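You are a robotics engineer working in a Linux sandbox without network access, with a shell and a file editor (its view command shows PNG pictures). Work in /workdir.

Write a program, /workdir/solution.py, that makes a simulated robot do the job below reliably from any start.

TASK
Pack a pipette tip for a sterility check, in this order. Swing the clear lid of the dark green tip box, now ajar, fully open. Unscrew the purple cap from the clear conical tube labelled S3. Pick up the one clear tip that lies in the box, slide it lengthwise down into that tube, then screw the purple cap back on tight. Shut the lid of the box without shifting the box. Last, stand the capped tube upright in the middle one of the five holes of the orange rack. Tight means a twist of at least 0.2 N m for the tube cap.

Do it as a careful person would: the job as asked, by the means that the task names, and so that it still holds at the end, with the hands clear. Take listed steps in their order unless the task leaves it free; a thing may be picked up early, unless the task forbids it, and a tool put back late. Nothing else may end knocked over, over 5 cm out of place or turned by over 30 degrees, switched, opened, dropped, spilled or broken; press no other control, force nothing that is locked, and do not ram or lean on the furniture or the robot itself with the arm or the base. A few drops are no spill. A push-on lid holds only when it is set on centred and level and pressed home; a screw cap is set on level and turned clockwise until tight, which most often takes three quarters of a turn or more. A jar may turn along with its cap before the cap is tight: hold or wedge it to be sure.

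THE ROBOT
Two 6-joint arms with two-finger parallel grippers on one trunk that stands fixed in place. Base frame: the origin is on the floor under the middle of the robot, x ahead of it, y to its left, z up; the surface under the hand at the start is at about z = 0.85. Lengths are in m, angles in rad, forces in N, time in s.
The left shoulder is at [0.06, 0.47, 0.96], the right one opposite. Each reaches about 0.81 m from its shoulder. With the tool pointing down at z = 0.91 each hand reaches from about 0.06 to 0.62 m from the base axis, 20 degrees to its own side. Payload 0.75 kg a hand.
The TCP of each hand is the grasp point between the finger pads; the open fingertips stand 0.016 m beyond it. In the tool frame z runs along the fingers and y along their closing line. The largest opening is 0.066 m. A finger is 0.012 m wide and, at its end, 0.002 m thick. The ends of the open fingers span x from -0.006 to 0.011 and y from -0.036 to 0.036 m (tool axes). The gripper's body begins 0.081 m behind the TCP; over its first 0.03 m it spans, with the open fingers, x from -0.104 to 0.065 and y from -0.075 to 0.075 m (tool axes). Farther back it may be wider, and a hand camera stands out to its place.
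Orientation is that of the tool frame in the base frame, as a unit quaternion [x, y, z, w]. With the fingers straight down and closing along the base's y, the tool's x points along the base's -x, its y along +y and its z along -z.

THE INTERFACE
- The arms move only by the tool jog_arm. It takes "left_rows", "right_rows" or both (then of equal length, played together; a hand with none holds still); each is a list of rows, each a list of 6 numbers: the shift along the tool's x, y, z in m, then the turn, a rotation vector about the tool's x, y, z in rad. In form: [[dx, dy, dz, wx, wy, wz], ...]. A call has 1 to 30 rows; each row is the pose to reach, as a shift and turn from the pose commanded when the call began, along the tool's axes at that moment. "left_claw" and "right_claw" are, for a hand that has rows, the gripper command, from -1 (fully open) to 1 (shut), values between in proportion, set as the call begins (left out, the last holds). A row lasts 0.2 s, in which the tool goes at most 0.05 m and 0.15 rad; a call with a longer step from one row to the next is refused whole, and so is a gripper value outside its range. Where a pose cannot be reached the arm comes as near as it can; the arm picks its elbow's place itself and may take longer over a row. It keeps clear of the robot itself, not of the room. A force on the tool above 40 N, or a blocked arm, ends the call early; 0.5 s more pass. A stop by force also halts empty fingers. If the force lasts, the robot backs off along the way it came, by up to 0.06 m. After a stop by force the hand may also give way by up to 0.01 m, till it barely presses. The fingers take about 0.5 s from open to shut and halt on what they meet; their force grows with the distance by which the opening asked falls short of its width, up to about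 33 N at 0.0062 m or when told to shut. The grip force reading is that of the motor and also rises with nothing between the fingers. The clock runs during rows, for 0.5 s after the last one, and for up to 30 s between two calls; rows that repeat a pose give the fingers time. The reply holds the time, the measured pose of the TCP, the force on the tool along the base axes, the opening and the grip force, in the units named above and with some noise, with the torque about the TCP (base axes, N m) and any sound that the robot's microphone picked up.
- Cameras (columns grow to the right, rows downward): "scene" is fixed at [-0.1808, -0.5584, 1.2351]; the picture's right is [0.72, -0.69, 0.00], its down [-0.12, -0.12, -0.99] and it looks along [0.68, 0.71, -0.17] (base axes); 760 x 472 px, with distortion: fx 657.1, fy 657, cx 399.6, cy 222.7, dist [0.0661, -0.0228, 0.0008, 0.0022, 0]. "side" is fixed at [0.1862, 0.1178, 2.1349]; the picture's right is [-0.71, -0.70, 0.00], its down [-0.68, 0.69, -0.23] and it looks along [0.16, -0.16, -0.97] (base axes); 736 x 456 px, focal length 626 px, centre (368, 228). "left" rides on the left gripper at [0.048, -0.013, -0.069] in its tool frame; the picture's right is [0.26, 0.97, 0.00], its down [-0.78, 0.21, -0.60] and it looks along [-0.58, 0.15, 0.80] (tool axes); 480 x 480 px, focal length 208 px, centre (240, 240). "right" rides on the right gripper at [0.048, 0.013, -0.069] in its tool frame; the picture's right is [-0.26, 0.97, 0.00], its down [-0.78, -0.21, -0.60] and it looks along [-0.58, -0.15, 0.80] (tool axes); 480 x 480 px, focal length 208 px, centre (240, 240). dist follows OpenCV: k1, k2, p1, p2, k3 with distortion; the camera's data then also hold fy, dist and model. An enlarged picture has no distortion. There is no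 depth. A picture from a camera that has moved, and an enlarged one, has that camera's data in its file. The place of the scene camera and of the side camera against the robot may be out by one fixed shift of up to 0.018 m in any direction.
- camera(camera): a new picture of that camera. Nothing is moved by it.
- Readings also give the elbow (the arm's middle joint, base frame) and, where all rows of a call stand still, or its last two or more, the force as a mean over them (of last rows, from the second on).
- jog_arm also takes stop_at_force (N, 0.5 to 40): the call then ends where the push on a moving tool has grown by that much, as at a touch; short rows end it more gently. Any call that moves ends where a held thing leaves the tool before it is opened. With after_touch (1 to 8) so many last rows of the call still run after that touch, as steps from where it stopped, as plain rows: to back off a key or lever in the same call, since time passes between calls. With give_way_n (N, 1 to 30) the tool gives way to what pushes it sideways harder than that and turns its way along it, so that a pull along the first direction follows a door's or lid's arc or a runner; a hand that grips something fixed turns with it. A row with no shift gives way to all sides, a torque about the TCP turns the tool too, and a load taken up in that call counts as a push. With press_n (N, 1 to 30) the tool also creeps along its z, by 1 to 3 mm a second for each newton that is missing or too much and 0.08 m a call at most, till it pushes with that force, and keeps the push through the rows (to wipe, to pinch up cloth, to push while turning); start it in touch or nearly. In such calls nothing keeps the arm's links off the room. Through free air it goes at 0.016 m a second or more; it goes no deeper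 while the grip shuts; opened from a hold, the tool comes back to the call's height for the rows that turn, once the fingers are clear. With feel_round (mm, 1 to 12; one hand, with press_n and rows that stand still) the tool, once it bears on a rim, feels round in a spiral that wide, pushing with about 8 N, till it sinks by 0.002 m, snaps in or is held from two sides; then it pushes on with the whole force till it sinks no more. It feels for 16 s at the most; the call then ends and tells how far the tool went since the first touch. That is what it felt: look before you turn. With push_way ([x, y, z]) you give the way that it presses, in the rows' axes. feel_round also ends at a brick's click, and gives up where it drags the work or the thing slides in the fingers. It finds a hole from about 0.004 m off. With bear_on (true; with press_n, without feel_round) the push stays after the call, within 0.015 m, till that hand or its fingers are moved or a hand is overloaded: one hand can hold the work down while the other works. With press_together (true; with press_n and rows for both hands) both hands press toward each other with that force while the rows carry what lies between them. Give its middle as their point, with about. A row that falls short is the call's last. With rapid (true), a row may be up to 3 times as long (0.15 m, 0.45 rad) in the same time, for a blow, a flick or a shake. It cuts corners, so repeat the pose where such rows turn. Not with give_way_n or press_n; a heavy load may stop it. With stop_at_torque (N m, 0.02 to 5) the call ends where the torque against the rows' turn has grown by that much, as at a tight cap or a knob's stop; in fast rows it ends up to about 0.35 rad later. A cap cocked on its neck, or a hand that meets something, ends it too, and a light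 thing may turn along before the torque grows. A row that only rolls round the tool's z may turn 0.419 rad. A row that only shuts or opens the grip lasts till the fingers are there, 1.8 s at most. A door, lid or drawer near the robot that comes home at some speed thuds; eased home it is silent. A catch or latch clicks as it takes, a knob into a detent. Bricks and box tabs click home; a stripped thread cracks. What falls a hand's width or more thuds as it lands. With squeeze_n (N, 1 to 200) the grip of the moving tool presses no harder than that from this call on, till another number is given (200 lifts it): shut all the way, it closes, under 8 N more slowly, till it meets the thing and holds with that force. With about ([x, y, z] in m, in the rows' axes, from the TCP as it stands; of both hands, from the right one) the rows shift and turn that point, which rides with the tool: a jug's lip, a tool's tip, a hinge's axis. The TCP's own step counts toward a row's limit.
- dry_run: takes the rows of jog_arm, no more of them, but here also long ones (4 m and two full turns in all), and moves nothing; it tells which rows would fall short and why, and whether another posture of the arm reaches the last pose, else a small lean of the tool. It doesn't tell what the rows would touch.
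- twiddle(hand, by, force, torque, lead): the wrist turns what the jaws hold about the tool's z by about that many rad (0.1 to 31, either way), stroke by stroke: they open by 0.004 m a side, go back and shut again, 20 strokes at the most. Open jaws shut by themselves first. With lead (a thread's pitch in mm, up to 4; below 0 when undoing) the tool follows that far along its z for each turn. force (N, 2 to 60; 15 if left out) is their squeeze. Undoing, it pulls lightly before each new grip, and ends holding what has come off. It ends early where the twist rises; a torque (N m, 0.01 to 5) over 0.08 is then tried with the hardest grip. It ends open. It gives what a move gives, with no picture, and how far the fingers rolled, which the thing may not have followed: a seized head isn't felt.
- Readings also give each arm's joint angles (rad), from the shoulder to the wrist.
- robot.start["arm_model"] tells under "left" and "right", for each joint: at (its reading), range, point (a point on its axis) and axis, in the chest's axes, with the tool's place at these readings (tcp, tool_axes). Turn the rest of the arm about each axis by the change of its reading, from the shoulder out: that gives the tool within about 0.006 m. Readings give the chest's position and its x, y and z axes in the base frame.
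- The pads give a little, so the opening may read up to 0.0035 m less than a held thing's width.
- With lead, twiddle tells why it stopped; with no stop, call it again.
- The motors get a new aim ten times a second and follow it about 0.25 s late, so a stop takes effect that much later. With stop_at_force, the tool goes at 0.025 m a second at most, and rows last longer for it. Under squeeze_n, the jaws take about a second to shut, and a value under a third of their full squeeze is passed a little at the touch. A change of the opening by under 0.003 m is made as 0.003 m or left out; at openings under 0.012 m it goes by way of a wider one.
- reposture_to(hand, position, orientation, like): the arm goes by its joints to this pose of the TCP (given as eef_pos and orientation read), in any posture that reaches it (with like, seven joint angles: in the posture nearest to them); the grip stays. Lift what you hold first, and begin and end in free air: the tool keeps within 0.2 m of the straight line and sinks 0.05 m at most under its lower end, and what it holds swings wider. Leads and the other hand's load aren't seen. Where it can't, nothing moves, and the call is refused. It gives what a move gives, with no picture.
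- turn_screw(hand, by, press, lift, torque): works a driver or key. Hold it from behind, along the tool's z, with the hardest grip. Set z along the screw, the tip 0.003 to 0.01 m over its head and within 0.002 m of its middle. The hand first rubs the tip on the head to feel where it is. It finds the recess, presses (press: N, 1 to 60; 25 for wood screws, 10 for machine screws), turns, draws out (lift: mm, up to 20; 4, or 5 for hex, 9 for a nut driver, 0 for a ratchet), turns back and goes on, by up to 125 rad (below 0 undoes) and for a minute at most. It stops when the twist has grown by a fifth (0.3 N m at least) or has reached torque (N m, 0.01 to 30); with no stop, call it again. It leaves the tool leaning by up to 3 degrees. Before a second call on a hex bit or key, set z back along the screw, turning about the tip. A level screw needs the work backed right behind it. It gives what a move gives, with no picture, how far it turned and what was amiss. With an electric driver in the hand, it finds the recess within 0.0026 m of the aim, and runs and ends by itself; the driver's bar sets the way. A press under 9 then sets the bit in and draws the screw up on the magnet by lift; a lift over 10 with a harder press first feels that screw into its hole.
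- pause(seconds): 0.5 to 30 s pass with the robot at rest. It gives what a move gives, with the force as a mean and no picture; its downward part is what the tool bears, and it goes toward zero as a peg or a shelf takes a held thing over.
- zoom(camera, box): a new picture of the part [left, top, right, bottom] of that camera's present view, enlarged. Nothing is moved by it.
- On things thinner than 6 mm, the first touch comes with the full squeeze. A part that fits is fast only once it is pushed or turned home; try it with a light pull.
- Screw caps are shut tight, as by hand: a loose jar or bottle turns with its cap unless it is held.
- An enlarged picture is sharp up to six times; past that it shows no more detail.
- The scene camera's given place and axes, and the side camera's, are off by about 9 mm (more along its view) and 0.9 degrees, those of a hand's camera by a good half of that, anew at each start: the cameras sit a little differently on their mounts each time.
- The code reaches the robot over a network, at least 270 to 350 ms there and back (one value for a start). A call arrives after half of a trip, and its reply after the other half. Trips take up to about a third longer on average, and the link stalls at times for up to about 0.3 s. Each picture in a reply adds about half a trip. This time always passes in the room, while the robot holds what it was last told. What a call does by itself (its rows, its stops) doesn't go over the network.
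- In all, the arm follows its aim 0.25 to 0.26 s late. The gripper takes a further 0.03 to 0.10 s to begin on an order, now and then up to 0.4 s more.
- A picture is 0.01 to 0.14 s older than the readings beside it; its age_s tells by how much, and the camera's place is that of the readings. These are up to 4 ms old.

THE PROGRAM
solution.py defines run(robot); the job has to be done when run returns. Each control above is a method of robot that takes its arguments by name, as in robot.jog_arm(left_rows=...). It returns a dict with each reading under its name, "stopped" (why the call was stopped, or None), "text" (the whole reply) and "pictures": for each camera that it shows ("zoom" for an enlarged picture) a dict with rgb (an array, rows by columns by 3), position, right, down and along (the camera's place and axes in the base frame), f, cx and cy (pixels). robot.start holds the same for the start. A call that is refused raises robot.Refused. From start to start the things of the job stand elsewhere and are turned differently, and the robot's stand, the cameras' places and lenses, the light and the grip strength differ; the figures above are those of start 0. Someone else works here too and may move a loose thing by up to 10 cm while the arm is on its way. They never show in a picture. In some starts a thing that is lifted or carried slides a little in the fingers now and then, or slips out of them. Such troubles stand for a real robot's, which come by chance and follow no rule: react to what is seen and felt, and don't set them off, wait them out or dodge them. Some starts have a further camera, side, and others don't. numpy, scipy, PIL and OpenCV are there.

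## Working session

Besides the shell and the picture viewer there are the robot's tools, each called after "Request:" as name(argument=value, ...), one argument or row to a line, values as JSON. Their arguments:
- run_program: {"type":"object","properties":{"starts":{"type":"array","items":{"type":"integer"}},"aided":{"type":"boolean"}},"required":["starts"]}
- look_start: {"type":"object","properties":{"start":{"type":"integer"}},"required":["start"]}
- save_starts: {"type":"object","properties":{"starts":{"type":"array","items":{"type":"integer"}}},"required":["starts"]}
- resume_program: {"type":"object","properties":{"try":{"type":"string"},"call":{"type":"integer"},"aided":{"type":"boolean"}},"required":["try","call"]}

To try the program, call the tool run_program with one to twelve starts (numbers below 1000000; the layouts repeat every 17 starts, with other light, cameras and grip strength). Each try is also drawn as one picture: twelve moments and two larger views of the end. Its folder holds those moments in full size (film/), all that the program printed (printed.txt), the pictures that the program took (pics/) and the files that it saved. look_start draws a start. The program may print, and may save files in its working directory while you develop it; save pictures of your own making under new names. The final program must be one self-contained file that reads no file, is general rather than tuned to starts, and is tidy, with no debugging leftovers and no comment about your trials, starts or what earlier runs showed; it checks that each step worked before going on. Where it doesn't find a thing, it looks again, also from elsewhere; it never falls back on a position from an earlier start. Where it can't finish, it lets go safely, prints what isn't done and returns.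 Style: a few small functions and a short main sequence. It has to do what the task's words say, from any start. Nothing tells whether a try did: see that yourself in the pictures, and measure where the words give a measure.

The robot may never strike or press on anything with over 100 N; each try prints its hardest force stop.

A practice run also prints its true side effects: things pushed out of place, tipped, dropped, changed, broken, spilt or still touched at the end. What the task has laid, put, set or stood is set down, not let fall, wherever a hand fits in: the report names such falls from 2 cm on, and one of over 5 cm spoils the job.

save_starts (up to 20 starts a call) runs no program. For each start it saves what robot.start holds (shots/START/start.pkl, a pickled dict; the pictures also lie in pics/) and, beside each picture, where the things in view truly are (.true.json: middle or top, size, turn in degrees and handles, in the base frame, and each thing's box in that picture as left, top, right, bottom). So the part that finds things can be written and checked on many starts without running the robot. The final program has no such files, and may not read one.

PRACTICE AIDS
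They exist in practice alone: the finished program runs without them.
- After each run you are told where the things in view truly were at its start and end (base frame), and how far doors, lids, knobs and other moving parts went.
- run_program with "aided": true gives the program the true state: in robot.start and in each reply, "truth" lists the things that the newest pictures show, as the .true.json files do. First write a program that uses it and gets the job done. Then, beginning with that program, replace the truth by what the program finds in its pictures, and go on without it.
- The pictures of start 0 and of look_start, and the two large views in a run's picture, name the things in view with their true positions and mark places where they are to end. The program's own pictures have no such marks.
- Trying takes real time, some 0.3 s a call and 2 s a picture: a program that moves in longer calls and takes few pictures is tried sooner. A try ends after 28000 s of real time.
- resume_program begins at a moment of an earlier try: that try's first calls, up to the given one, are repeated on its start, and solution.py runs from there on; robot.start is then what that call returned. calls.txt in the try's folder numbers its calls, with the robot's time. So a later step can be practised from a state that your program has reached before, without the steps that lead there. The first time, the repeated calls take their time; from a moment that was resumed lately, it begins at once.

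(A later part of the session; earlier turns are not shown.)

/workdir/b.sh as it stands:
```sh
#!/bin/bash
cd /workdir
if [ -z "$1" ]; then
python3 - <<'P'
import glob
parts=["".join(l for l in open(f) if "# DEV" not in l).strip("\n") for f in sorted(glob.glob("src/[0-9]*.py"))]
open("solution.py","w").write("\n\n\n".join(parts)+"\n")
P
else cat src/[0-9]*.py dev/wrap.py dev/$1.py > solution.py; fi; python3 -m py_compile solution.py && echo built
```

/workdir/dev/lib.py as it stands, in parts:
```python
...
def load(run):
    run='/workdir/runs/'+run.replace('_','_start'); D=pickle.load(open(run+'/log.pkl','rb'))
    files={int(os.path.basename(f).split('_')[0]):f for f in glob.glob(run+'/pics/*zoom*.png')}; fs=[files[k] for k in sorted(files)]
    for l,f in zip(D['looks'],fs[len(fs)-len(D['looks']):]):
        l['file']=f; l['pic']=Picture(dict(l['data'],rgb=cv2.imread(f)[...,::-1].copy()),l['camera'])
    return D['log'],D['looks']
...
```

Request:
run_program(
  starts=[78849,650539,69954,643983,653382,442962,56267,247317,52909,621200,957444,149394],
  aided=false,
)

```text
start 78849: the program ran to its end; ended at 660 s after 358 calls; force stops 0; side effects: none; picture: runs/030_start78849/film.png
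truly, at the start (base frame, m): tip box lid middle [0.437, -0.2, 0.972], turned to 29.8 degrees (shut 0.0, open 115.0); sample tube middle [0.306, -0.045, 0.906], turned 123.0 degrees; fresh pipette tip middle [0.399, -0.244, 0.943], turned 8.0 degrees; tip box middle [0.42, -0.2, 0.895], turned -90.0 degrees; tube cap middle [0.306, -0.045, 0.96], turned 123.0 degrees; pipette plunger middle [0.59, -0.5, 1.096], slid to -0.0 (shut 0.0, open 0.014); dispensing stand middle [0.41, 0.675, 0.98], turned -90.0 degrees; hand pipette middle [0.59, -0.5, 0.985], turned -90.0 degrees; sample pot cap middle [0.569, -0.146, 0.901], turned -90.0 degrees; sample pot middle [0.569, -0.146, 0.877], turned -90.0 degrees; pipette stand middle [0.59, -0.5, 0.959], turned -90.0 degrees; carboy cap middle [0.705, 0.667, 1.034], turned -90.0 degrees
truly, at the end (base frame, m): tip box lid middle [0.42, -0.201, 0.95], turned to -0.0 degrees (shut 0.0, open 115.0); sample tube middle [0.462, 0.059, 0.91], turned 128.0 degrees; fresh pipette tip middle [0.465, 0.056, 0.904], turned 48.0 degrees; tube rack hole 3 top [0.463, 0.06, 0.854], turned -90.0 degrees; pipette plunger middle [0.59, -0.5, 1.096], slid to -0.0 (shut 0.0, open 0.014); hand pipette middle [0.59, -0.5, 0.985], turned -90.0 degrees; tip box middle [0.421, -0.201, 0.895], turned -90.0 degrees; dispensing stand middle [0.41, 0.675, 0.98], turned -90.0 degrees; pipette stand middle [0.59, -0.5, 0.959], turned -90.0 degrees; tube cap middle [0.462, 0.059, 0.964], turned -114.0 degrees
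truly, parts that move: tip box lid turns from 0 (shut) to 115 (open) degrees: 29.8 at the start, -0 to 115 on the way, -0 at the end; pipette plunger slides from 0 (shut) to 14 (open) mm: -0 at the start, -0 to -0 on the way, -0 at the end

start 650539: the program ran to its end; ended at 661 s after 355 calls; force stops 0; side effects: none; picture: runs/030_start650539/film.png
truly, at the start (base frame, m): tip box lid middle [0.437, -0.15, 0.972], turned to 29.8 degrees (shut 0.0, open 115.0); sample tube middle [0.369, -0.018, 0.906], turned -97.0 degrees; fresh pipette tip middle [0.399, -0.194, 0.943], turned 8.0 degrees; tube rack hole 3 top [0.463, 0.11, 0.854], turned -90.0 degrees; tube cap middle [0.369, -0.018, 0.96], turned -97.0 degrees; tip box middle [0.42, -0.15, 0.895], turned -90.0 degrees; tube rack middle [0.463, 0.11, 0.877], turned -90.0 degrees; pipette plunger middle [0.59, -0.45, 1.096], slid to -0.0 (shut 0.0, open 0.014); sample pot cap middle [0.569, -0.096, 0.901], turned -90.0 degrees; glass vial middle [0.62, 0.086, 0.943], turned -99.0 degrees; glass vial middle [0.62, 0.07, 0.943], turned -62.0 degrees; glass vial middle [0.62, 0.102, 0.943], turned -86.0 degrees; glass vial middle [0.62, 0.053, 0.943], turned -75.0 degrees; glass vial middle [0.62, 0.118, 0.943], turned -73.0 degrees; glass vial middle [0.62, 0.037, 0.943], turned -88.0 degrees; glass vial middle [0.62, 0.134, 0.943], turned -110.0 degrees
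truly, at the end (base frame, m): tip box lid middle [0.418, -0.15, 0.95], turned to -0.0 degrees (shut 0.0, open 115.0); sample tube middle [0.463, 0.111, 0.91], turned -80.0 degrees; fresh pipette tip middle [0.46, 0.109, 0.904], turned 57.0 degrees; tube rack hole 3 top [0.463, 0.11, 0.854], turned -90.0 degrees; pipette plunger middle [0.59, -0.45, 1.096], slid to -0.0 (shut 0.0, open 0.014); hand pipette middle [0.59, -0.45, 0.985], turned -90.0 degrees; tip box middle [0.419, -0.15, 0.895], turned -90.0 degrees; tube cap middle [0.463, 0.111, 0.964], turned 20.0 degrees; pipette stand middle [0.59, -0.45, 0.959], turned -90.0 degrees
truly, parts that move: tip box lid turns from 0 (shut) to 115 (open) degrees: 29.8 at the start, -0 to 115 on the way, -0 at the end; pipette plunger slides from 0 (shut) to 14 (open) mm: -0 at the start, -0 to -0 on the way, -0 at the end

start 69954: the program ran to its end; ended at 648 s after 351 calls; force stops 0; side effects: none; picture: runs/030_start69954/film.png
truly, at the start (base frame, m): tip box lid middle [0.437, -0.15, 0.972], turned to 29.8 degrees (shut 0.0, open 115.0); sample tube middle [0.356, -0.022, 0.906], turned 73.0 degrees; fresh pipette tip middle [0.399, -0.194, 0.943], turned 8.0 degrees; tube rack hole 3 top [0.463, 0.11, 0.854], turned -90.0 degrees; tube cap middle [0.356, -0.022, 0.96], turned 73.0 degrees; tip box middle [0.42, -0.15, 0.895], turned -90.0 degrees; pipette plunger middle [0.59, -0.45, 1.096], slid to -0.0 (shut 0.0, open 0.014); dispensing stand middle [0.41, 0.725, 0.98], turned -90.0 degrees; hand pipette middle [0.59, -0.45, 0.985], turned -90.0 degrees; sample pot cap middle [0.569, -0.096, 0.901], turned -90.0 degrees; sample pot middle [0.569, -0.096, 0.877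], turned -90.0 degrees
truly, at the end (base frame, m): tip box lid middle [0.419, -0.15, 0.95], turned to -0.0 degrees (shut 0.0, open 115.0); sample tube middle [0.463, 0.109, 0.91], turned 75.0 degrees; fresh pipette tip middle [0.468, 0.109, 0.904], turned 45.0 degrees; tube rack hole 3 top [0.463, 0.11, 0.854], turned -90.0 degrees; pipette plunger middle [0.59, -0.45, 1.096], slid to -0.0 (shut 0.0, open 0.014); hand pipette middle [0.59, -0.45, 0.985], turned -90.0 degrees; tip box middle [0.419, -0.15, 0.895], turned -91.0 degrees; tube cap middle [0.463, 0.109, 0.964], turned -166.0 degrees; pipette stand middle [0.59, -0.45, 0.959], turned -90.0 degrees
truly, parts that move: tip box lid turns from 0 (shut) to 115 (open) degrees: 29.8 at the start, -0 to 115 on the way, -0 at the end; pipette plunger slides from 0 (shut) to 14 (open) mm: -0 at the start, -0 to -0 on the way, -0 at the end

start 643983: the program ran to its end; ended at 660 s after 355 calls; force stops 0; side effects: none; picture: runs/030_start643983/film.png
truly, at the start (base frame, m): tip box lid middle [0.437, -0.15, 0.972], turned to 29.8 degrees (shut 0.0, open 115.0); sample tube middle [0.274, -0.096, 0.906], turned 167.0 degrees; fresh pipette tip middle [0.399, -0.194, 0.943], turned 8.0 degrees; tube rack hole 3 top [0.463, 0.11, 0.854], turned -90.0 degrees; tube cap middle [0.274, -0.096, 0.96], turned 167.0 degrees; tip box middle [0.42, -0.15, 0.895], turned -90.0 degrees; pipette plunger middle [0.59, -0.45, 1.096], slid to -0.0 (shut 0.0, open 0.014); hand pipette middle [0.59, -0.45, 0.985], turned -90.0 degrees; dispensing stand middle [0.41, 0.725, 0.98], turned -90.0 degrees; sample pot cap middle [0.569, -0.096, 0.901], turned -90.0 degrees; pipette stand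 middle [0.59, -0.45, 0.959], turned -90.0 degrees; sample pot middle [0.569, -0.096, 0.877], turned -90.0 degrees
truly, at the end (base frame, m): tip box lid middle [0.422, -0.152, 0.95], turned to -0.0 degrees (shut 0.0, open 115.0); sample tube middle [0.463, 0.11, 0.91], turned 91.0 degrees; fresh pipette tip middle [0.463, 0.112, 0.904], turned -47.0 degrees; tube rack hole 3 top [0.463, 0.11, 0.854], turned -90.0 degrees; pipette plunger middle [0.59, -0.45, 1.096], slid to -0.0 (shut 0.0, open 0.014); hand pipette middle [0.59, -0.45, 0.985], turned -90.0 degrees; tip box middle [0.423, -0.152, 0.895], turned -91.0 degrees; tube cap middle [0.463, 0.11, 0.964], turned -160.0 degrees; pipette stand middle [0.59, -0.45, 0.959], turned -90.0 degrees
truly, parts that move: tip box lid turns from 0 (shut) to 115 (open) degrees: 29.8 at the start, -0 to 114.8 on the way, -0 at the end; pipette plunger slides from 0 (shut) to 14 (open) mm: -0 at the start, -0 to -0 on the way, -0 at the end; tip drawer slides from 0 (shut) to 380 (open) mm: 0 at the start, 0 to 0 on the way, 0 at the end
stand_tube_in_rack: the cap isn't where it was

start 653382: the program ran to its end; ended at 662 s after 353 calls; force stops 0; side effects: none; picture: runs/030_start653382/film.png
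truly, at the start (base frame, m): tip box lid middle [0.437, -0.2, 0.972], turned to 29.8 degrees (shut 0.0, open 115.0); sample tube middle [0.322, -0.029, 0.906], turned -161.0 degrees; fresh pipette tip middle [0.399, -0.244, 0.943], turned 8.0 degrees; tube rack hole 3 top [0.463, 0.06, 0.854], turned -90.0 degrees; tip box middle [0.42, -0.2, 0.895], turned -90.0 degrees; pipette plunger middle [0.59, -0.5, 1.096], slid to -0.0 (shut 0.0, open 0.014); tube cap middle [0.322, -0.029, 0.96], turned -161.0 degrees; hand pipette middle [0.59, -0.5, 0.985], turned -90.0 degrees; dispensing stand middle [0.41, 0.675, 0.98], turned -90.0 degrees; sample pot cap middle [0.569, -0.146, 0.901], turned -90.0 degrees; pipette stand middle [0.59, -0.5, 0.959], turned -90.0 degrees; sample pot middle [0.569, -0.146, 0.877], turned -90.0 degrees; carboy cap middle [0.704, 0.667, 1.034], turned -90.0 degrees
truly, at the end (base frame, m): tip box lid middle [0.418, -0.199, 0.95], turned to -0.0 degrees (shut 0.0, open 115.0); sample tube middle [0.463, 0.061, 0.91], turned -177.0 degrees; fresh pipette tip middle [0.461, 0.061, 0.904], turned 14.0 degrees; tube rack hole 3 top [0.463, 0.06, 0.854], turned -90.0 degrees; pipette plunger middle [0.59, -0.5, 1.096], slid to -0.0 (shut 0.0, open 0.014); hand pipette middle [0.59, -0.5, 0.985], turned -90.0 degrees; tip box middle [0.419, -0.199, 0.895], turned -90.0 degrees; tube cap middle [0.463, 0.061, 0.964], turned -68.0 degrees; pipette stand middle [0.59, -0.5, 0.959], turned -90.0 degrees; dispensing stand middle [0.41, 0.675, 0.98], turned -90.0 degrees
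truly, parts that move: tip box lid turns from 0 (shut) to 115 (open) degrees: 29.8 at the start, -0 to 115 on the way, -0 at the end; pipette plunger slides from 0 (shut) to 14 (open) mm: -0 at the start, -0 to -0 on the way, -0 at the end

start 442962: the program ran to its end; ended at 647 s after 349 calls; force stops 0; side effects: none; picture: runs/030_start442962/film.png
truly, at the start (base frame, m): tip box lid middle [0.437, -0.15, 0.972], turned to 29.8 degrees (shut 0.0, open 115.0); sample tube middle [0.36, 0.036, 0.906], turned 13.0 degrees; fresh pipette tip middle [0.399, -0.194, 0.943], turned 8.0 degrees; tube rack hole 3 top [0.463, 0.11, 0.854], turned -90.0 degrees; tip box middle [0.42, -0.15, 0.895], turned -90.0 degrees; tube cap middle [0.36, 0.036, 0.96], turned 13.0 degrees; pipette plunger middle [0.59, -0.45, 1.096], slid to -0.0 (shut 0.0, open 0.014); dispensing stand middle [0.41, 0.725, 0.98], turned -90.0 degrees; sample pot cap middle [0.569, -0.096, 0.901], turned -90.0 degrees; hand pipette middle [0.59, -0.45, 0.985], turned -90.0 degrees; sample pot middle [0.569, -0.096, 0.877], turned -90.0 degrees
truly, at the end (base frame, m): tip box lid middle [0.417, -0.15, 0.95], turned to -0.0 degrees (shut 0.0, open 115.0); sample tube middle [0.461, 0.111, 0.91], turned 14.0 degrees; fresh pipette tip middle [0.462, 0.114, 0.904], turned 10.0 degrees; tube rack hole 3 top [0.463, 0.11, 0.854], turned -90.0 degrees; pipette plunger middle [0.59, -0.45, 1.096], slid to -0.0 (shut 0.0, open 0.014); hand pipette middle [0.59, -0.45, 0.985], turned -90.0 degrees; tip box middle [0.418, -0.15, 0.895], turned -91.0 degrees; tube cap middle [0.461, 0.111, 0.964], turned 89.0 degrees; pipette stand middle [0.59, -0.45, 0.959],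 turned -90.0 degrees
truly, parts that move: tip box lid turns from 0 (shut) to 115 (open) degrees: 29.8 at the start, -0 to 115 on the way, -0 at the end; pipette plunger slides from 0 (shut) to 14 (open) mm: -0 at the start, -0 to -0 on the way, -0 at the end

start 56267: the program ran to its end; ended at 691 s after 377 calls; force stops 0; side effects: none; picture: runs/030_start56267/film.png
truly, at the start (base frame, m): tip box lid middle [0.537, -0.05, 0.972], turned to 29.8 degrees (shut 0.0, open 115.0); sample tube middle [0.397, 0.027, 0.906], turned 141.0 degrees; fresh pipette tip middle [0.499, -0.094, 0.943], turned 8.0 degrees; tube rack hole 3 top [0.563, 0.21, 0.854], turned -90.0 degrees; tube cap middle [0.397, 0.027, 0.96], turned 141.0 degrees; tip box middle [0.52, -0.05, 0.895], turned -90.0 degrees; tube rack middle [0.563, 0.21, 0.877], turned -90.0 degrees
truly, at the end (base frame, m): tip box lid middle [0.522, -0.049, 0.95], turned to -0.0 degrees (shut 0.0, open 115.0); sample tube middle [0.562, 0.211, 0.91], turned 157.0 degrees; fresh pipette tip middle [0.56, 0.213, 0.904], turned 94.0 degrees; tube rack hole 3 top [0.563, 0.21, 0.854], turned -90.0 degrees; tube cap middle [0.562, 0.211, 0.964], turned -91.0 degrees; pipette plunger middle [0.69, -0.35, 1.096], slid to -0.0 (shut 0.0, open 0.014); tube rack middle [0.563, 0.21, 0.877], turned -90.0 degrees; hand pipette middle [0.69, -0.35, 0.985], turned -90.0 degrees
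truly, parts that move: tip box lid turns from 0 (shut) to 115 (open) degrees: 29.8 at the start, -0 to 115 on the way, -0 at the end; pipette plunger slides from 0 (shut) to 14 (open) mm: -0 at the start, -0 to -0 on the way, -0 at the end; tip drawer slides from 0 (shut) to 380 (open) mm: 0 at the start, 0 to 0 on the way, 0 at the end; tube drawer slides from 0 (shut) to 380 (open) mm: 0 at the start, 0 to 0 on the way, 0 at the end

start 247317: the program ran to its end; ended at 597 s after 358 calls; force stops 0; side effects: none; picture: runs/030_start247317/film.png
truly, at the start (base frame, m): tip box lid middle [0.487, -0.15, 0.972], turned to 29.8 degrees (shut 0.0, open 115.0); sample tube middle [0.325, -0.061, 0.906], turned 28.0 degrees; fresh pipette tip middle [0.449, -0.194, 0.943], turned 8.0 degrees; tube rack hole 3 top [0.513, 0.11, 0.854], turned -90.0 degrees; tube cap middle [0.325, -0.061, 0.96], turned 28.0 degrees; tip box middle [0.47, -0.15, 0.895], turned -90.0 degrees; dispensing stand middle [0.46, 0.725, 0.98], turned -90.0 degrees; pipette plunger middle [0.64, -0.45, 1.096], slid to -0.0 (shut 0.0, open 0.014)
truly, at the end (base frame, m): tip box lid middle [0.562, -0.15, 0.963], turned to 115.0 degrees (shut 0.0, open 115.0); sample tube middle [0.326, -0.056, 0.906], turned 34.0 degrees; fresh pipette tip middle [0.394, -0.129, 0.853], turned 38.0 degrees; tube rack hole 3 top [0.513, 0.11, 0.854], turned -90.0 degrees; tube cap middle [0.337, -0.201, 0.856], turned 89.0 degrees; pipette plunger middle [0.64, -0.45, 1.096], slid to -0.0 (shut 0.0, open 0.014); hand pipette middle [0.64, -0.45, 0.985], turned -90.0 degrees; tip box middle [0.47, -0.15, 0.895], turned -90.0 degrees
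truly, parts that move: tip box lid turns from 0 (shut) to 115 (open) degrees: 29.8 at the start, 29.8 to 115 on the way, 115 at the end; pipette plunger slides from 0 (shut) to 14 (open) mm: -0 at the start, -0 to -0 on the way, -0 at the end; tip drawer slides from 0 (shut) to 380 (open) mm: 0 at the start, 0 to 0 on the way, 0 at the end
pack_tip: something is in the way of the right hand
pack_tip: something is in the way of the right hand
pack_tip: the right arm was stopped: stopped in row 4 (right hand): the held thing left the tool; the commanded pose is now the measured one
pack_tip: the tip isn't to be seen
pack_tip: the tip isn't to be seen
Not done: pack tip, screw cap on, release tube, shut lid, stand tube in rack

start 52909: the program ran to its end; ended at 685 s after 371 calls; force stops 0; side effects: none; picture: runs/030_start52909/film.png
truly, at the start (base frame, m): tip box lid middle [0.487, -0.15, 0.972], turned to 29.8 degrees (shut 0.0, open 115.0); sample tube middle [0.378, -0.077, 0.906], turned 87.0 degrees; fresh pipette tip middle [0.449, -0.194, 0.943], turned 8.0 degrees; tube rack hole 3 top [0.513, 0.11, 0.854], turned -90.0 degrees; tube cap middle [0.378, -0.077, 0.96], turned 87.0 degrees; tip box middle [0.47, -0.15, 0.895], turned -90.0 degrees; pipette plunger middle [0.64, -0.45, 1.096], slid to -0.0 (shut 0.0, open 0.014); hand pipette middle [0.64, -0.45, 0.985], turned -90.0 degrees; dispensing stand middle [0.46, 0.725, 0.98], turned -90.0 degrees; sample pot cap middle [0.619, -0.096, 0.901], turned -90.0 degrees; pipette stand middle [0.64, -0.45, 0.959], turned -90.0 degrees
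truly, at the end (base frame, m): tip box lid middle [0.471, -0.15, 0.95], turned to -0.0 degrees (shut 0.0, open 115.0); sample tube middle [0.513, 0.109, 0.91], turned 93.0 degrees; fresh pipette tip middle [0.511, 0.108, 0.904], turned 37.0 degrees; tube rack hole 3 top [0.513, 0.11, 0.854], turned -90.0 degrees; pipette plunger middle [0.64, -0.45, 1.096], slid to -0.0 (shut 0.0, open 0.014); hand pipette middle [0.64, -0.45, 0.985], turned -90.0 degrees; tip box middle [0.472, -0.15, 0.895], turned -91.0 degrees; tube cap middle [0.513, 0.109, 0.964], turned -151.0 degrees
truly, parts that move: tip box lid turns from 0 (shut) to 115 (open) degrees: 29.8 at the start, -0 to 115 on the way, -0 at the end; pipette plunger slides from 0 (shut) to 14 (open) mm: -0 at the start, -0 to -0 on the way, -0 at the end; tip drawer slides from 0 (shut) to 380 (open) mm: 0 at the start, 0 to 0 on the way, 0 at the end

start 621200: the program ran to its end; ended at 675 s after 363 calls; force stops 0; side effects: none; picture: runs/030_start621200/film.png
truly, at the start (base frame, m): tip box lid middle [0.437, -0.2, 0.972], turned to 29.8 degrees (shut 0.0, open 115.0); sample tube middle [0.306, -0.045, 0.906], turned 123.0 degrees; fresh pipette tip middle [0.399, -0.244, 0.943], turned 8.0 degrees; tube rack hole 3 top [0.463, 0.06, 0.854], turned -90.0 degrees; tip box middle [0.42, -0.2, 0.895], turned -90.0 degrees; tube cap middle [0.306, -0.045, 0.96], turned 123.0 degrees; pipette plunger middle [0.59, -0.5, 1.096], slid to -0.0 (shut 0.0, open 0.014); dispensing stand middle [0.41, 0.675, 0.98], turned -90.0 degrees; hand pipette middle [0.59, -0.5, 0.985], turned -90.0 degrees; sample pot cap middle [0.569, -0.146, 0.901], turned -90.0 degrees; sample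 pot middle [0.569, -0.146, 0.877], turned -90.0 degrees; pipette stand middle [0.59, -0.5, 0.959], turned -90.0 degrees; carboy cap middle [0.704, 0.667, 1.034], turned -90.0 degrees
truly, at the end (base frame, m): tip box lid middle [0.42, -0.199, 0.95], turned to -0.0 degrees (shut 0.0, open 115.0); sample tube middle [0.462, 0.06, 0.91], turned 92.0 degrees; fresh pipette tip middle [0.459, 0.059, 0.904], turned 2.0 degrees; tube rack hole 3 top [0.463, 0.06, 0.854], turned -90.0 degrees; pipette plunger middle [0.59, -0.5, 1.096], slid to -0.0 (shut 0.0, open 0.014); hand pipette middle [0.59, -0.5, 0.985], turned -90.0 degrees; tip box middle [0.42, -0.199, 0.895], turned -90.0 degrees; dispensing stand middle [0.41, 0.675, 0.98], turned -90.0 degrees; pipette stand middle [0.59, -0.5, 0.959], turned -90.0 degrees; tube cap middle [0.462, 0.06, 0.964], turned -150.0 degrees
truly, parts that move: tip box lid turns from 0 (shut) to 115 (open) degrees: 29.8 at the start, -0 to 115 on the way, -0 at the end; pipette plunger slides from 0 (shut) to 14 (open) mm: -0 at the start, -0 to -0 on the way, -0 at the end

start 957444: the program ran to its end; ended at 640 s after 351 calls; force stops 0; side effects: none; picture: runs/030_start957444/film.png
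truly, at the start (base frame, m): tip box lid middle [0.437, -0.2, 0.972], turned to 29.8 degrees (shut 0.0, open 115.0); sample tube middle [0.322, -0.029, 0.906], turned -161.0 degrees; fresh pipette tip middle [0.399, -0.244, 0.943], turned 8.0 degrees; tube rack hole 3 top [0.463, 0.06, 0.854], turned -90.0 degrees; tip box middle [0.42, -0.2, 0.895], turned -90.0 degrees; tube cap middle [0.322, -0.029, 0.96], turned -161.0 degrees; dispensing stand middle [0.41, 0.675, 0.98], turned -90.0 degrees; pipette plunger middle [0.59, -0.5, 1.096], slid to -0.0 (shut 0.0, open 0.014); hand pipette middle [0.59, -0.5, 0.985], turned -90.0 degrees; sample pot cap middle [0.569, -0.146, 0.901], turned -90.0 degrees; sample pot middle [0.569, -0.146, 0.877], turned -90.0 degrees; pipette stand middle [0.59, -0.5, 0.959], turned -90.0 degrees; carboy cap middle [0.705, 0.667, 1.034], turned -90.0 degrees
truly, at the end (base frame, m): tip box lid middle [0.421, -0.201, 0.95], turned to -0.0 degrees (shut 0.0, open 115.0); sample tube middle [0.463, 0.06, 0.91], turned -150.0 degrees; fresh pipette tip middle [0.461, 0.059, 0.904], turned 48.0 degrees; tube rack hole 3 top [0.463, 0.06, 0.854], turned -90.0 degrees; pipette plunger middle [0.59, -0.5, 1.096], slid to -0.0 (shut 0.0, open 0.014); hand pipette middle [0.59, -0.5, 0.985], turned -90.0 degrees; tip box middle [0.421, -0.201, 0.895], turned -90.0 degrees; tube cap middle [0.463, 0.06, 0.964], turned -41.0 degrees; pipette stand middle [0.59, -0.5, 0.959], turned -90.0 degrees; dispensing stand middle [0.41, 0.675, 0.98], turned -90.0 degrees
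truly, parts that move: tip box lid turns from 0 (shut) to 115 (open) degrees: 29.8 at the start, -0 to 115 on the way, -0 at the end; pipette plunger slides from 0 (shut) to 14 (open) mm: -0 at the start, -0 to -0 on the way, -0 at the end

start 149394: the program ran to its end; ended at 621 s after 344 calls; force stops 0; side effects: none; picture: runs/030_start149394/film.png
truly, at the start (base frame, m): tip box lid middle [0.437, -0.2, 0.972], turned to 29.8 degrees (shut 0.0, open 115.0); sample tube middle [0.279, -0.025, 0.906], turned -41.0 degrees; fresh pipette tip middle [0.399, -0.244, 0.943], turned 8.0 degrees; tube rack hole 3 top [0.463, 0.06, 0.854], turned -90.0 degrees; tip box middle [0.42, -0.2, 0.895], turned -90.0 degrees; pipette plunger middle [0.59, -0.5, 1.096], slid to -0.0 (shut 0.0, open 0.014); hand pipette middle [0.59, -0.5, 0.985], turned -90.0 degrees; tube cap middle [0.279, -0.025, 0.96], turned -41.0 degrees; dispensing stand middle [0.41, 0.675, 0.98], turned -90.0 degrees; sample pot cap middle [0.569, -0.146, 0.901], turned -90.0 degrees; pipette stand middle [0.59, -0.5, 0.959], turned -90.0 degrees; sample pot middle [0.569, -0.146, 0.877], turned -90.0 degrees; glass vial middle [0.62, -0.061, 0.943], turned -77.0 degrees
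truly, at the end (base frame, m): tip box lid middle [0.419, -0.201, 0.95], turned to -0.0 degrees (shut 0.0, open 115.0); sample tube middle [0.462, 0.06, 0.91], turned -39.0 degrees; fresh pipette tip middle [0.46, 0.061, 0.904], turned 42.0 degrees; tube rack hole 3 top [0.463, 0.06, 0.854], turned -90.0 degrees; pipette plunger middle [0.59, -0.5, 1.096], slid to -0.0 (shut 0.0, open 0.014); hand pipette middle [0.59, -0.5, 0.985], turned -90.0 degrees; tip box middle [0.42, -0.201, 0.895], turned -90.0 degrees; dispensing stand middle [0.41, 0.675, 0.98], turned -90.0 degrees; tube cap middle [0.462, 0.06, 0.964], turned 79.0 degrees; pipette stand middle [0.59, -0.5, 0.959], turned -90.0 degrees
truly, parts that move: tip box lid turns from 0 (shut) to 115 (open) degrees: 29.8 at the start, -0 to 115 on the way, -0 at the end; pipette plunger slides from 0 (shut) to 14 (open) mm: -0 at the start, -0 to -0 on the way, -0 at the end
```

```bash
cd /workdir/runs/030_start247317 && cat printed.txt; sed -n '150,360p' calls.txt | awk '{printf "%s:%s:%s ", $1,$2,substr($4,1,3); if (NF>4) {$1=$2=$3=$4=""; printf "[%s] ", $0}} END {print ""}' | fold -w 200; ls pics | grep png | tr '\n' ' '; ls film
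```

```text
pack_tip: something is in the way of the right hand
pack_tip: something is in the way of the right hand
pack_tip: the right arm was stopped: stopped in row 4 (right hand): the held thing left the tool; the commanded pose is now the measured one
pack_tip: the tip isn't to be seen
pack_tip: the tip isn't to be seen
Not done: pack tip, screw cap on, release tube, shut lid, stand tube in rack
150:260.4:jog 151:263.4:jog 152:266.3:jog 153:268.3:jog 154:272.4:jog 155:275.4:jog 156:277.7:jog 157:279.9:jog 158:280.2:zoo 159:282.4:jog 160:284.9:jog 161:287.1:jog 162:287.4:zoo 163:289.1:rep 164:
290.9:rep 165:291.9:jog 166:292.2:zoo 167:294.2:rep 168:295.2:jog 169:295.5:zoo 170:297.7:rep 171:298.8:rep 172:299.8:jog 173:300.1:zoo 174:302.5:rep 175:303.6:rep 176:304.7:rep 177:305.8:jog 178:308.
3:jog 179:310.3:jog 180:312.5:jog 181:315.1:jog 182:317.7:jog 183:319.1:rep 184:321.7:rep 185:323.7:rep 186:325.3:rep 187:326.6:rep 188:327.7:jog 189:329.3:jog 190:331.0:jog 191:331.4:zoo 192:333.8:jo
g 193:338.1:jog 194:339.9:jog 195:342.6:jog 196:344.0:rep 197:347.1:rep 198:349.7:rep 199:351.1:rep 200:352.1:jog 201:356.6:jog 202:358.8:jog 203:361.3:jog 204:363.5:jog 205:364.7:rep 206:366.7:rep 20
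7:367.7:jog 208:368.7:rep 209:369.8:jog 210:370.1:zoo 211:372.1:rep 212:373.2:jog 213:373.5:zoo 214:375.6:rep 215:376.6:rep 216:377.7:jog 217:378.0:zoo 218:380.3:rep 219:381.5:rep 220:382.6:rep 221:38
3.8:jog 222:386.3:jog 223:388.6:jog 224:390.8:jog 225:393.6:jog 226:396.4:jog 227:397.8:rep 228:400.4:rep 229:402.4:rep 230:404.1:rep 231:405.4:rep 232:406.4:jog 233:408.0:jog 234:408.4:zoo 235:410.8:
jog 236:415.0:jog 237:417.1:jog 238:419.5:jog 239:421.0:rep 240:424.2:rep 241:427.0:rep 242:428.3:rep 243:429.4:jog 244:433.8:jog 245:436.0:jog 246:438.6:jog 247:440.9:jog 248:442.0:rep 249:444.2:rep 
250:445.2:jog 251:446.3:rep 252:447.3:jog 253:447.6:zoo 254:449.7:rep 255:451.0:jog 256:451.4:zoo 257:453.6:rep 258:454.6:rep 259:455.6:jog 260:456.0:zoo 261:458.4:rep 262:459.8:rep 263:460.9:rep 264:
462.0:jog 265:464.4:jog 266:466.7:jog 267:468.4:jog 268:470.1:jog 269:472.3:jog 270:474.8:jog 271:477.4:jog 272:478.8:rep 273:481.5:rep 274:483.6:rep 275:485.3:rep 276:486.6:rep 277:487.7:jog 278:489.
3:jog 279:489.6:zoo 280:492.0:jog 281:493.7:jog 282:495.3:jog 283:497.0:jog 284:498.6:jog 285:500.2:jog 286:504.4:jog 287:506.2:jog 288:508.1:jog 289:510.3:jog 290:512.6:jog 291:514.8:jog 292:517.1:jo
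g 293:518.9:rep 294:523.8:rep 295:524.9:jog 296:526.0:rep 297:527.0:jog 298:527.3:zoo 299:529.3:rep 300:530.3:jog 301:530.8:zoo 302:533.0:rep 303:534.1:rep 304:535.3:jog 305:535.6:zoo 306:537.9:rep 30
7:539.4:rep 308:540.5:rep 309:541.5:jog 310:541.8:zoo 311:544.0:rep 312:545.8:rep 313:547.0:rep 314:548.0:jog 315:548.3:zoo 316:550.5:rep 317:552.2:rep 318:553.3:jog 319:554.4:rep 320:555.4:jog 321:55
5.8:zoo 322:557.7:rep 323:558.7:jog 324:559.1:zoo 325:561.2:rep 326:562.3:rep 327:563.3:jog 328:563.6:zoo 329:566.0:rep 330:567.2:rep 331:568.4:rep 332:569.4:jog 333:569.7:zoo 334:572.0:rep 335:573.8:
rep 336:574.9:rep 337:575.9:jog 338:576.2:zoo 339:578.5:rep 340:580.3:rep 341:581.4:jog 342:583.0:jog 343:585.2:jog 344:587.5:jog 345:589.9:jog 346:591.5:rep 347:595.7:rep 348:596.7:jog 
000_left.png 000_right.png 000_scene.png 000_side.png 003_zoom.png 004_zoom.png 008_zoom.png 011_zoom.png 015_zoom.png 019_zoom.png 022_zoom.png 029_zoom.png 033_zoom.png 039_zoom.png 043_zoom.png 049_zoom.png 054_zoom.png 060_zoom.png 066_zoom.png 067_zoom.png 068_zoom.png 073_zoom.png 074_zoom.png 080_zoom.png 084_zoom.png 102_zoom.png 109_zoom.png 120_zoom.png 133_zoom.png 170_zoom.png 179_zoom.png 193_zoom.png 198_zoom.png 202_zoom.png 205_zoom.png 209_zoom.png 231_zoom.png 253_zoom.png 256_zoom.png 261_zoom.png 281_zoom.png 303_zoom.png 306_zoom.png 310_zoom.png 332_zoom.png 353_zoom.png 356_zoom.png 360_zoom.png 365_zoom.png 371_zoom.png 377_zoom.png 380_zoom.png 384_zoom.png 389_zoom.png 395_zoom.png 00_0s.png
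01_25s.png
02_47s.png
03_84s.png
04_111s.png
05_140s.png
06_177s.png
07_233s.png
08_287s.png
09_396s.png
10_492s.png
11_597s.png
```

View /workdir/runs/030_start247317/film.png

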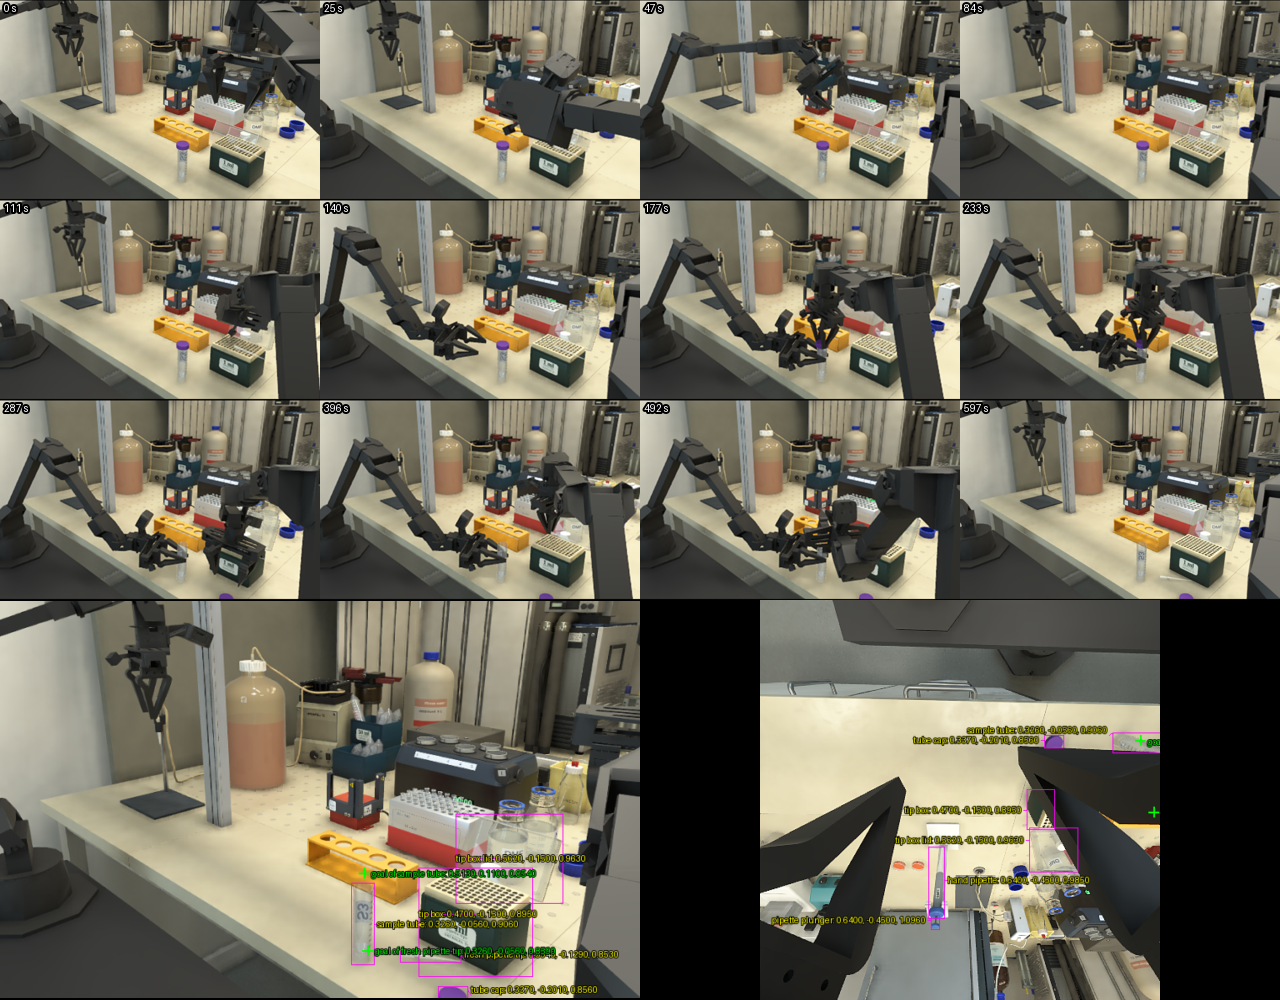

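```bash
cd /workdir/runs/030_start247317/pics && python3 - <<'E'
import cv2,numpy as np,json
ims=[]
for n in ('202','205','209','231','256','261','281','310','332'):
    try:
        im=cv2.imread(n+'_zoom.png'); cv2.putText(im,n,(4,14),0,0.5,(0,0,255),1); ims.append(im); print(n,json.load(open(n+'_zoom.json'))['position'])
    except Exception as e: print(n,e)
cv2.imwrite('/workdir/v/a.png',np.vstack([np.hstack(ims[i:i+3]) for i in range(0,9,3)]))
E
```

```text
202 [0.2867, 0.0022, 0.8774]
205 [0.4479, -0.2819, 1.1676]
209 [0.4307, -0.2116, 1.1142]
231 [0.2868, 0.0023, 0.8774]
256 [0.4476, -0.282, 1.1674]
261 [0.4314, -0.2107, 1.1131]
281 [0.2868, 0.0024, 0.8775]
310 [0.431, -0.2113, 1.1151]
332 [0.2868, 0.0024, 0.8775]
```

View /workdir/v/a.png

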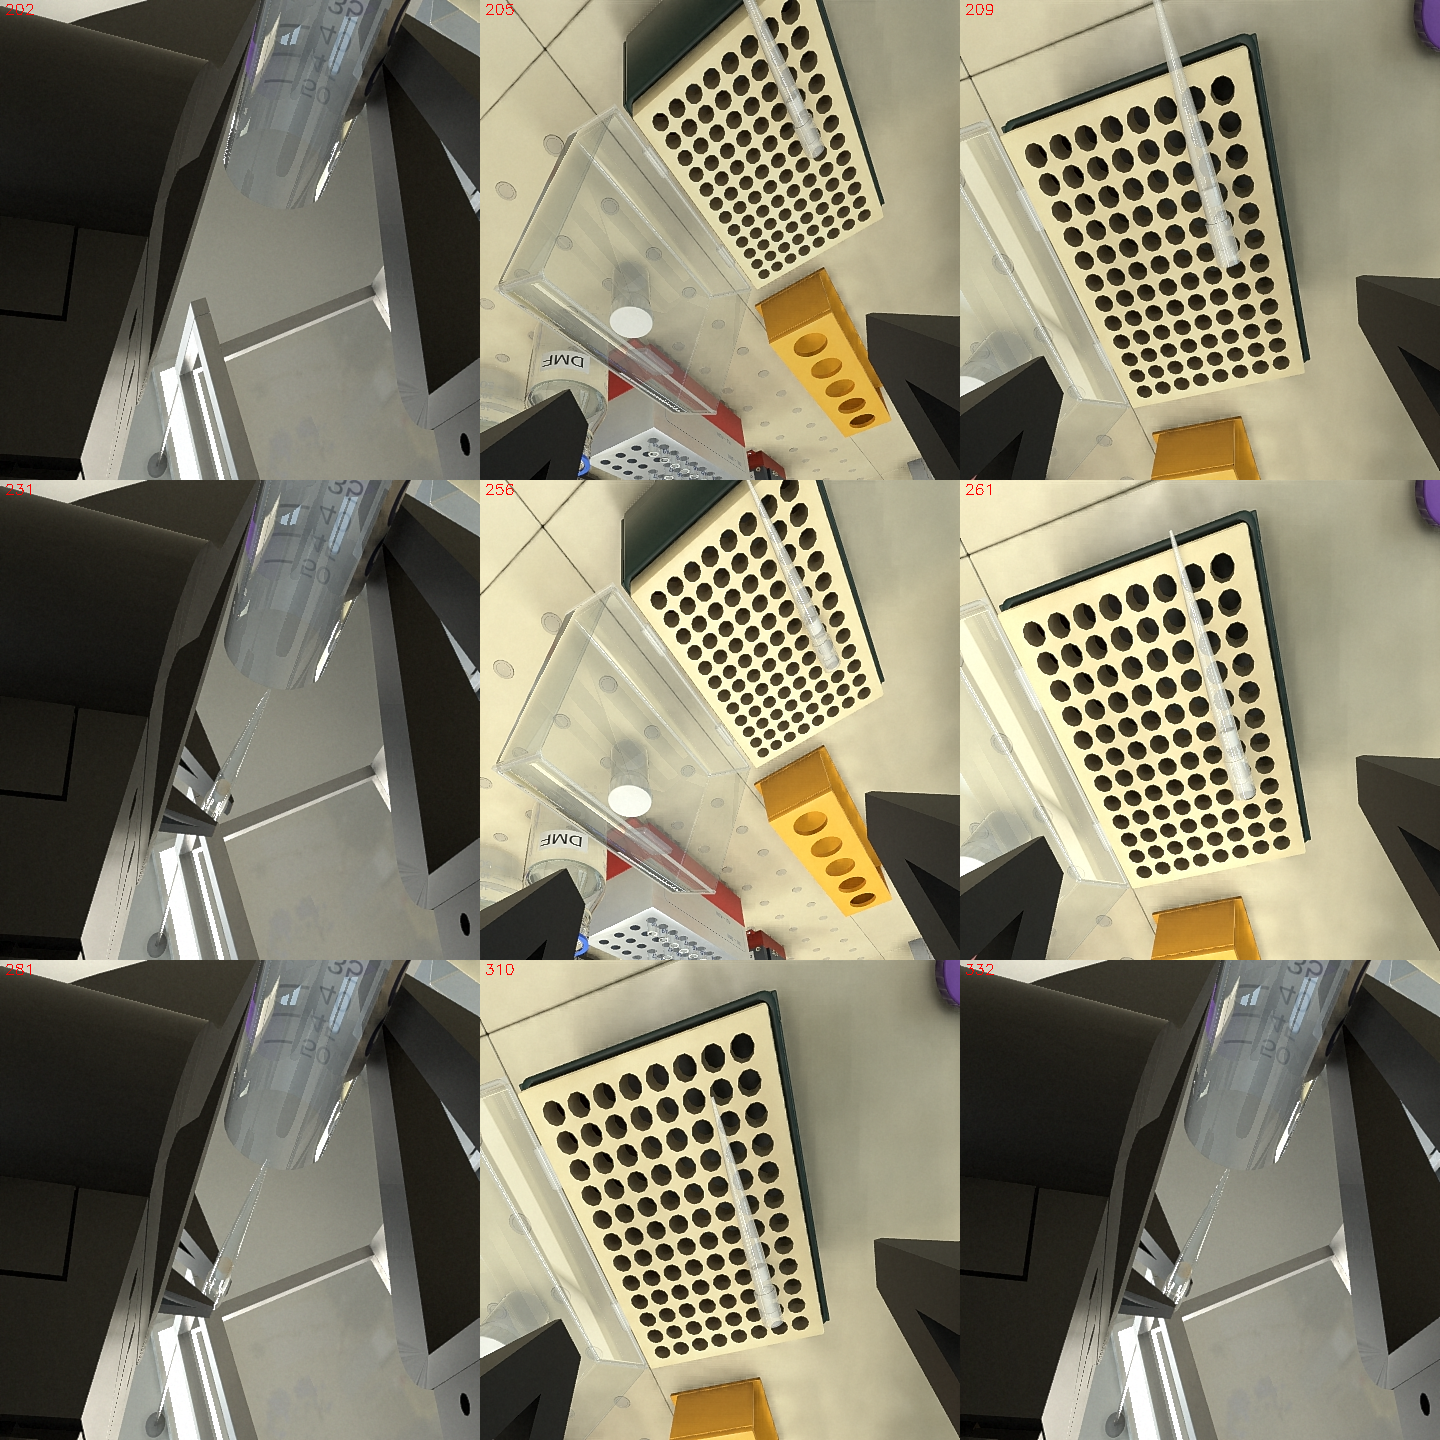

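```bash
cd /workdir && ./b.sh x5
```

```text
built
```

Request:
run_program(
  starts=[247317,643983],
  aided=true,
)

```text
start 247317: the program ran to its end; ended at 656 s after 362 calls; force stops 0; side effects: none; picture: runs/031_start247317/film.png
truly, at the start (base frame, m): tip box lid middle [0.487, -0.15, 0.972], turned to 29.8 degrees (shut 0.0, open 115.0); sample tube middle [0.325, -0.061, 0.906], turned 28.0 degrees; fresh pipette tip middle [0.449, -0.194, 0.943], turned 8.0 degrees; tube rack hole 3 top [0.513, 0.11, 0.854], turned -90.0 degrees; tube cap middle [0.325, -0.061, 0.96], turned 28.0 degrees; tip box middle [0.47, -0.15, 0.895], turned -90.0 degrees; dispensing stand middle [0.46, 0.725, 0.98], turned -90.0 degrees; pipette plunger middle [0.64, -0.45, 1.096], slid to -0.0 (shut 0.0, open 0.014)
truly, at the end (base frame, m): tip box lid middle [0.47, -0.152, 0.95], turned to -0.0 degrees (shut 0.0, open 115.0); sample tube middle [0.513, 0.11, 0.91], turned 9.0 degrees; fresh pipette tip middle [0.516, 0.112, 0.904], turned 11.0 degrees; tube rack hole 3 top [0.513, 0.11, 0.854], turned -90.0 degrees; pipette plunger middle [0.64, -0.45, 1.096], slid to -0.0 (shut 0.0, open 0.014); hand pipette middle [0.64, -0.45, 0.985], turned -90.0 degrees; tube cap middle [0.513, 0.11, 0.964], turned 117.0 degrees; tip box middle [0.471, -0.152, 0.895], turned -91.0 degrees
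truly, parts that move: tip box lid turns from 0 (shut) to 115 (open) degrees: 29.8 at the start, -0 to 115 on the way, -0 at the end; pipette plunger slides from 0 (shut) to 14 (open) mm: -0 at the start, -0 to -0 on the way, -0 at the end; tip drawer slides from 0 (shut) to 380 (open) mm: 0 at the start, 0 to 0 on the way, 0 at the end
box again [-0.3  0.5  0.3]
=69 =89 =108 =167 swing 0.0 =213 poke [-0.3  0.4 -1.3] shift [-2.2  1. ] poke [ 0.3 -0.2 -1.6] shift [ 3.8 -6.6] poke [ 0.8 -0.2 -4.4] tight 12 [0.03 0.23 0.28 0.33]
=269 =277 =322 rack [0.97 0.09] [191.3 176.7   3.3]
depth 0 [ 0.2 -0.9 -6.5]
rack [0.88 0.1 ] [-1.2  1.   0.3]
=358

start 643983: the program ran to its end; ended at 650 s after 347 calls; force stops 0; side effects: none; picture: runs/031_start643983/film.png
truly, at the start (base frame, m): tip box lid middle [0.437, -0.15, 0.972], turned to 29.8 degrees (shut 0.0, open 115.0); sample tube middle [0.274, -0.096, 0.906], turned 167.0 degrees; fresh pipette tip middle [0.399, -0.194, 0.943], turned 8.0 degrees; tube rack hole 3 top [0.463, 0.11, 0.854], turned -90.0 degrees; tube cap middle [0.274, -0.096, 0.96], turned 167.0 degrees; tip box middle [0.42, -0.15, 0.895], turned -90.0 degrees; pipette plunger middle [0.59, -0.45, 1.096], slid to -0.0 (shut 0.0, open 0.014); hand pipette middle [0.59, -0.45, 0.985], turned -90.0 degrees; dispensing stand middle [0.41, 0.725, 0.98], turned -90.0 degrees; sample pot cap middle [0.569, -0.096, 0.901], turned -90.0 degrees; pipette stand middle [0.59, -0.45, 0.959], turned -90.0 degrees; sample pot middle [0.569, -0.096, 0.877], turned -90.0 degrees
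truly, at the end (base frame, m): tip box lid middle [0.421, -0.15, 0.95], turned to -0.0 degrees (shut 0.0, open 115.0); sample tube middle [0.463, 0.109, 0.91], turned 121.0 degrees; fresh pipette tip middle [0.465, 0.107, 0.904], turned -19.0 degrees; tube rack hole 3 top [0.463, 0.11, 0.854], turned -90.0 degrees; pipette plunger middle [0.59, -0.45, 1.096], slid to -0.0 (shut 0.0, open 0.014); hand pipette middle [0.59, -0.45, 0.985], turned -90.0 degrees; tip box middle [0.422, -0.15, 0.895], turned -90.0 degrees; tube cap middle [0.463, 0.109, 0.964], turned -127.0 degrees; pipette stand middle [0.59, -0.45, 0.959], turned -90.0 degrees
truly, parts that move: tip box lid turns from 0 (shut) to 115 (open) degrees: 29.8 at the start, -0 to 115 on the way, -0 at the end; pipette plunger slides from 0 (shut) to 14 (open) mm: -0 at the start, -0 to -0 on the way, -0 at the end; tip drawer slides from 0 (shut) to 380 (open) mm: 0 at the start, 0 to 0 on the way, 0 at the end
box again [ 0.  -0.  -0.1]
=66 =86 =104 =159 swing 0.0 =203 poke [ 0.5  2.1 -1.4] shift [ 1.8 -5.8] poke [-0.1 -0.  -4.6] tight 13 [0.22 0.24 0.32 0.36]
=258 =266 =308 rack [0.85 0.11] [190.5 207.5   1.6]
depth 0 [ 0.7 -0.3 -8.2]
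rack [0.82 0.13] [-0.6  1.4  0.6]
=343
```

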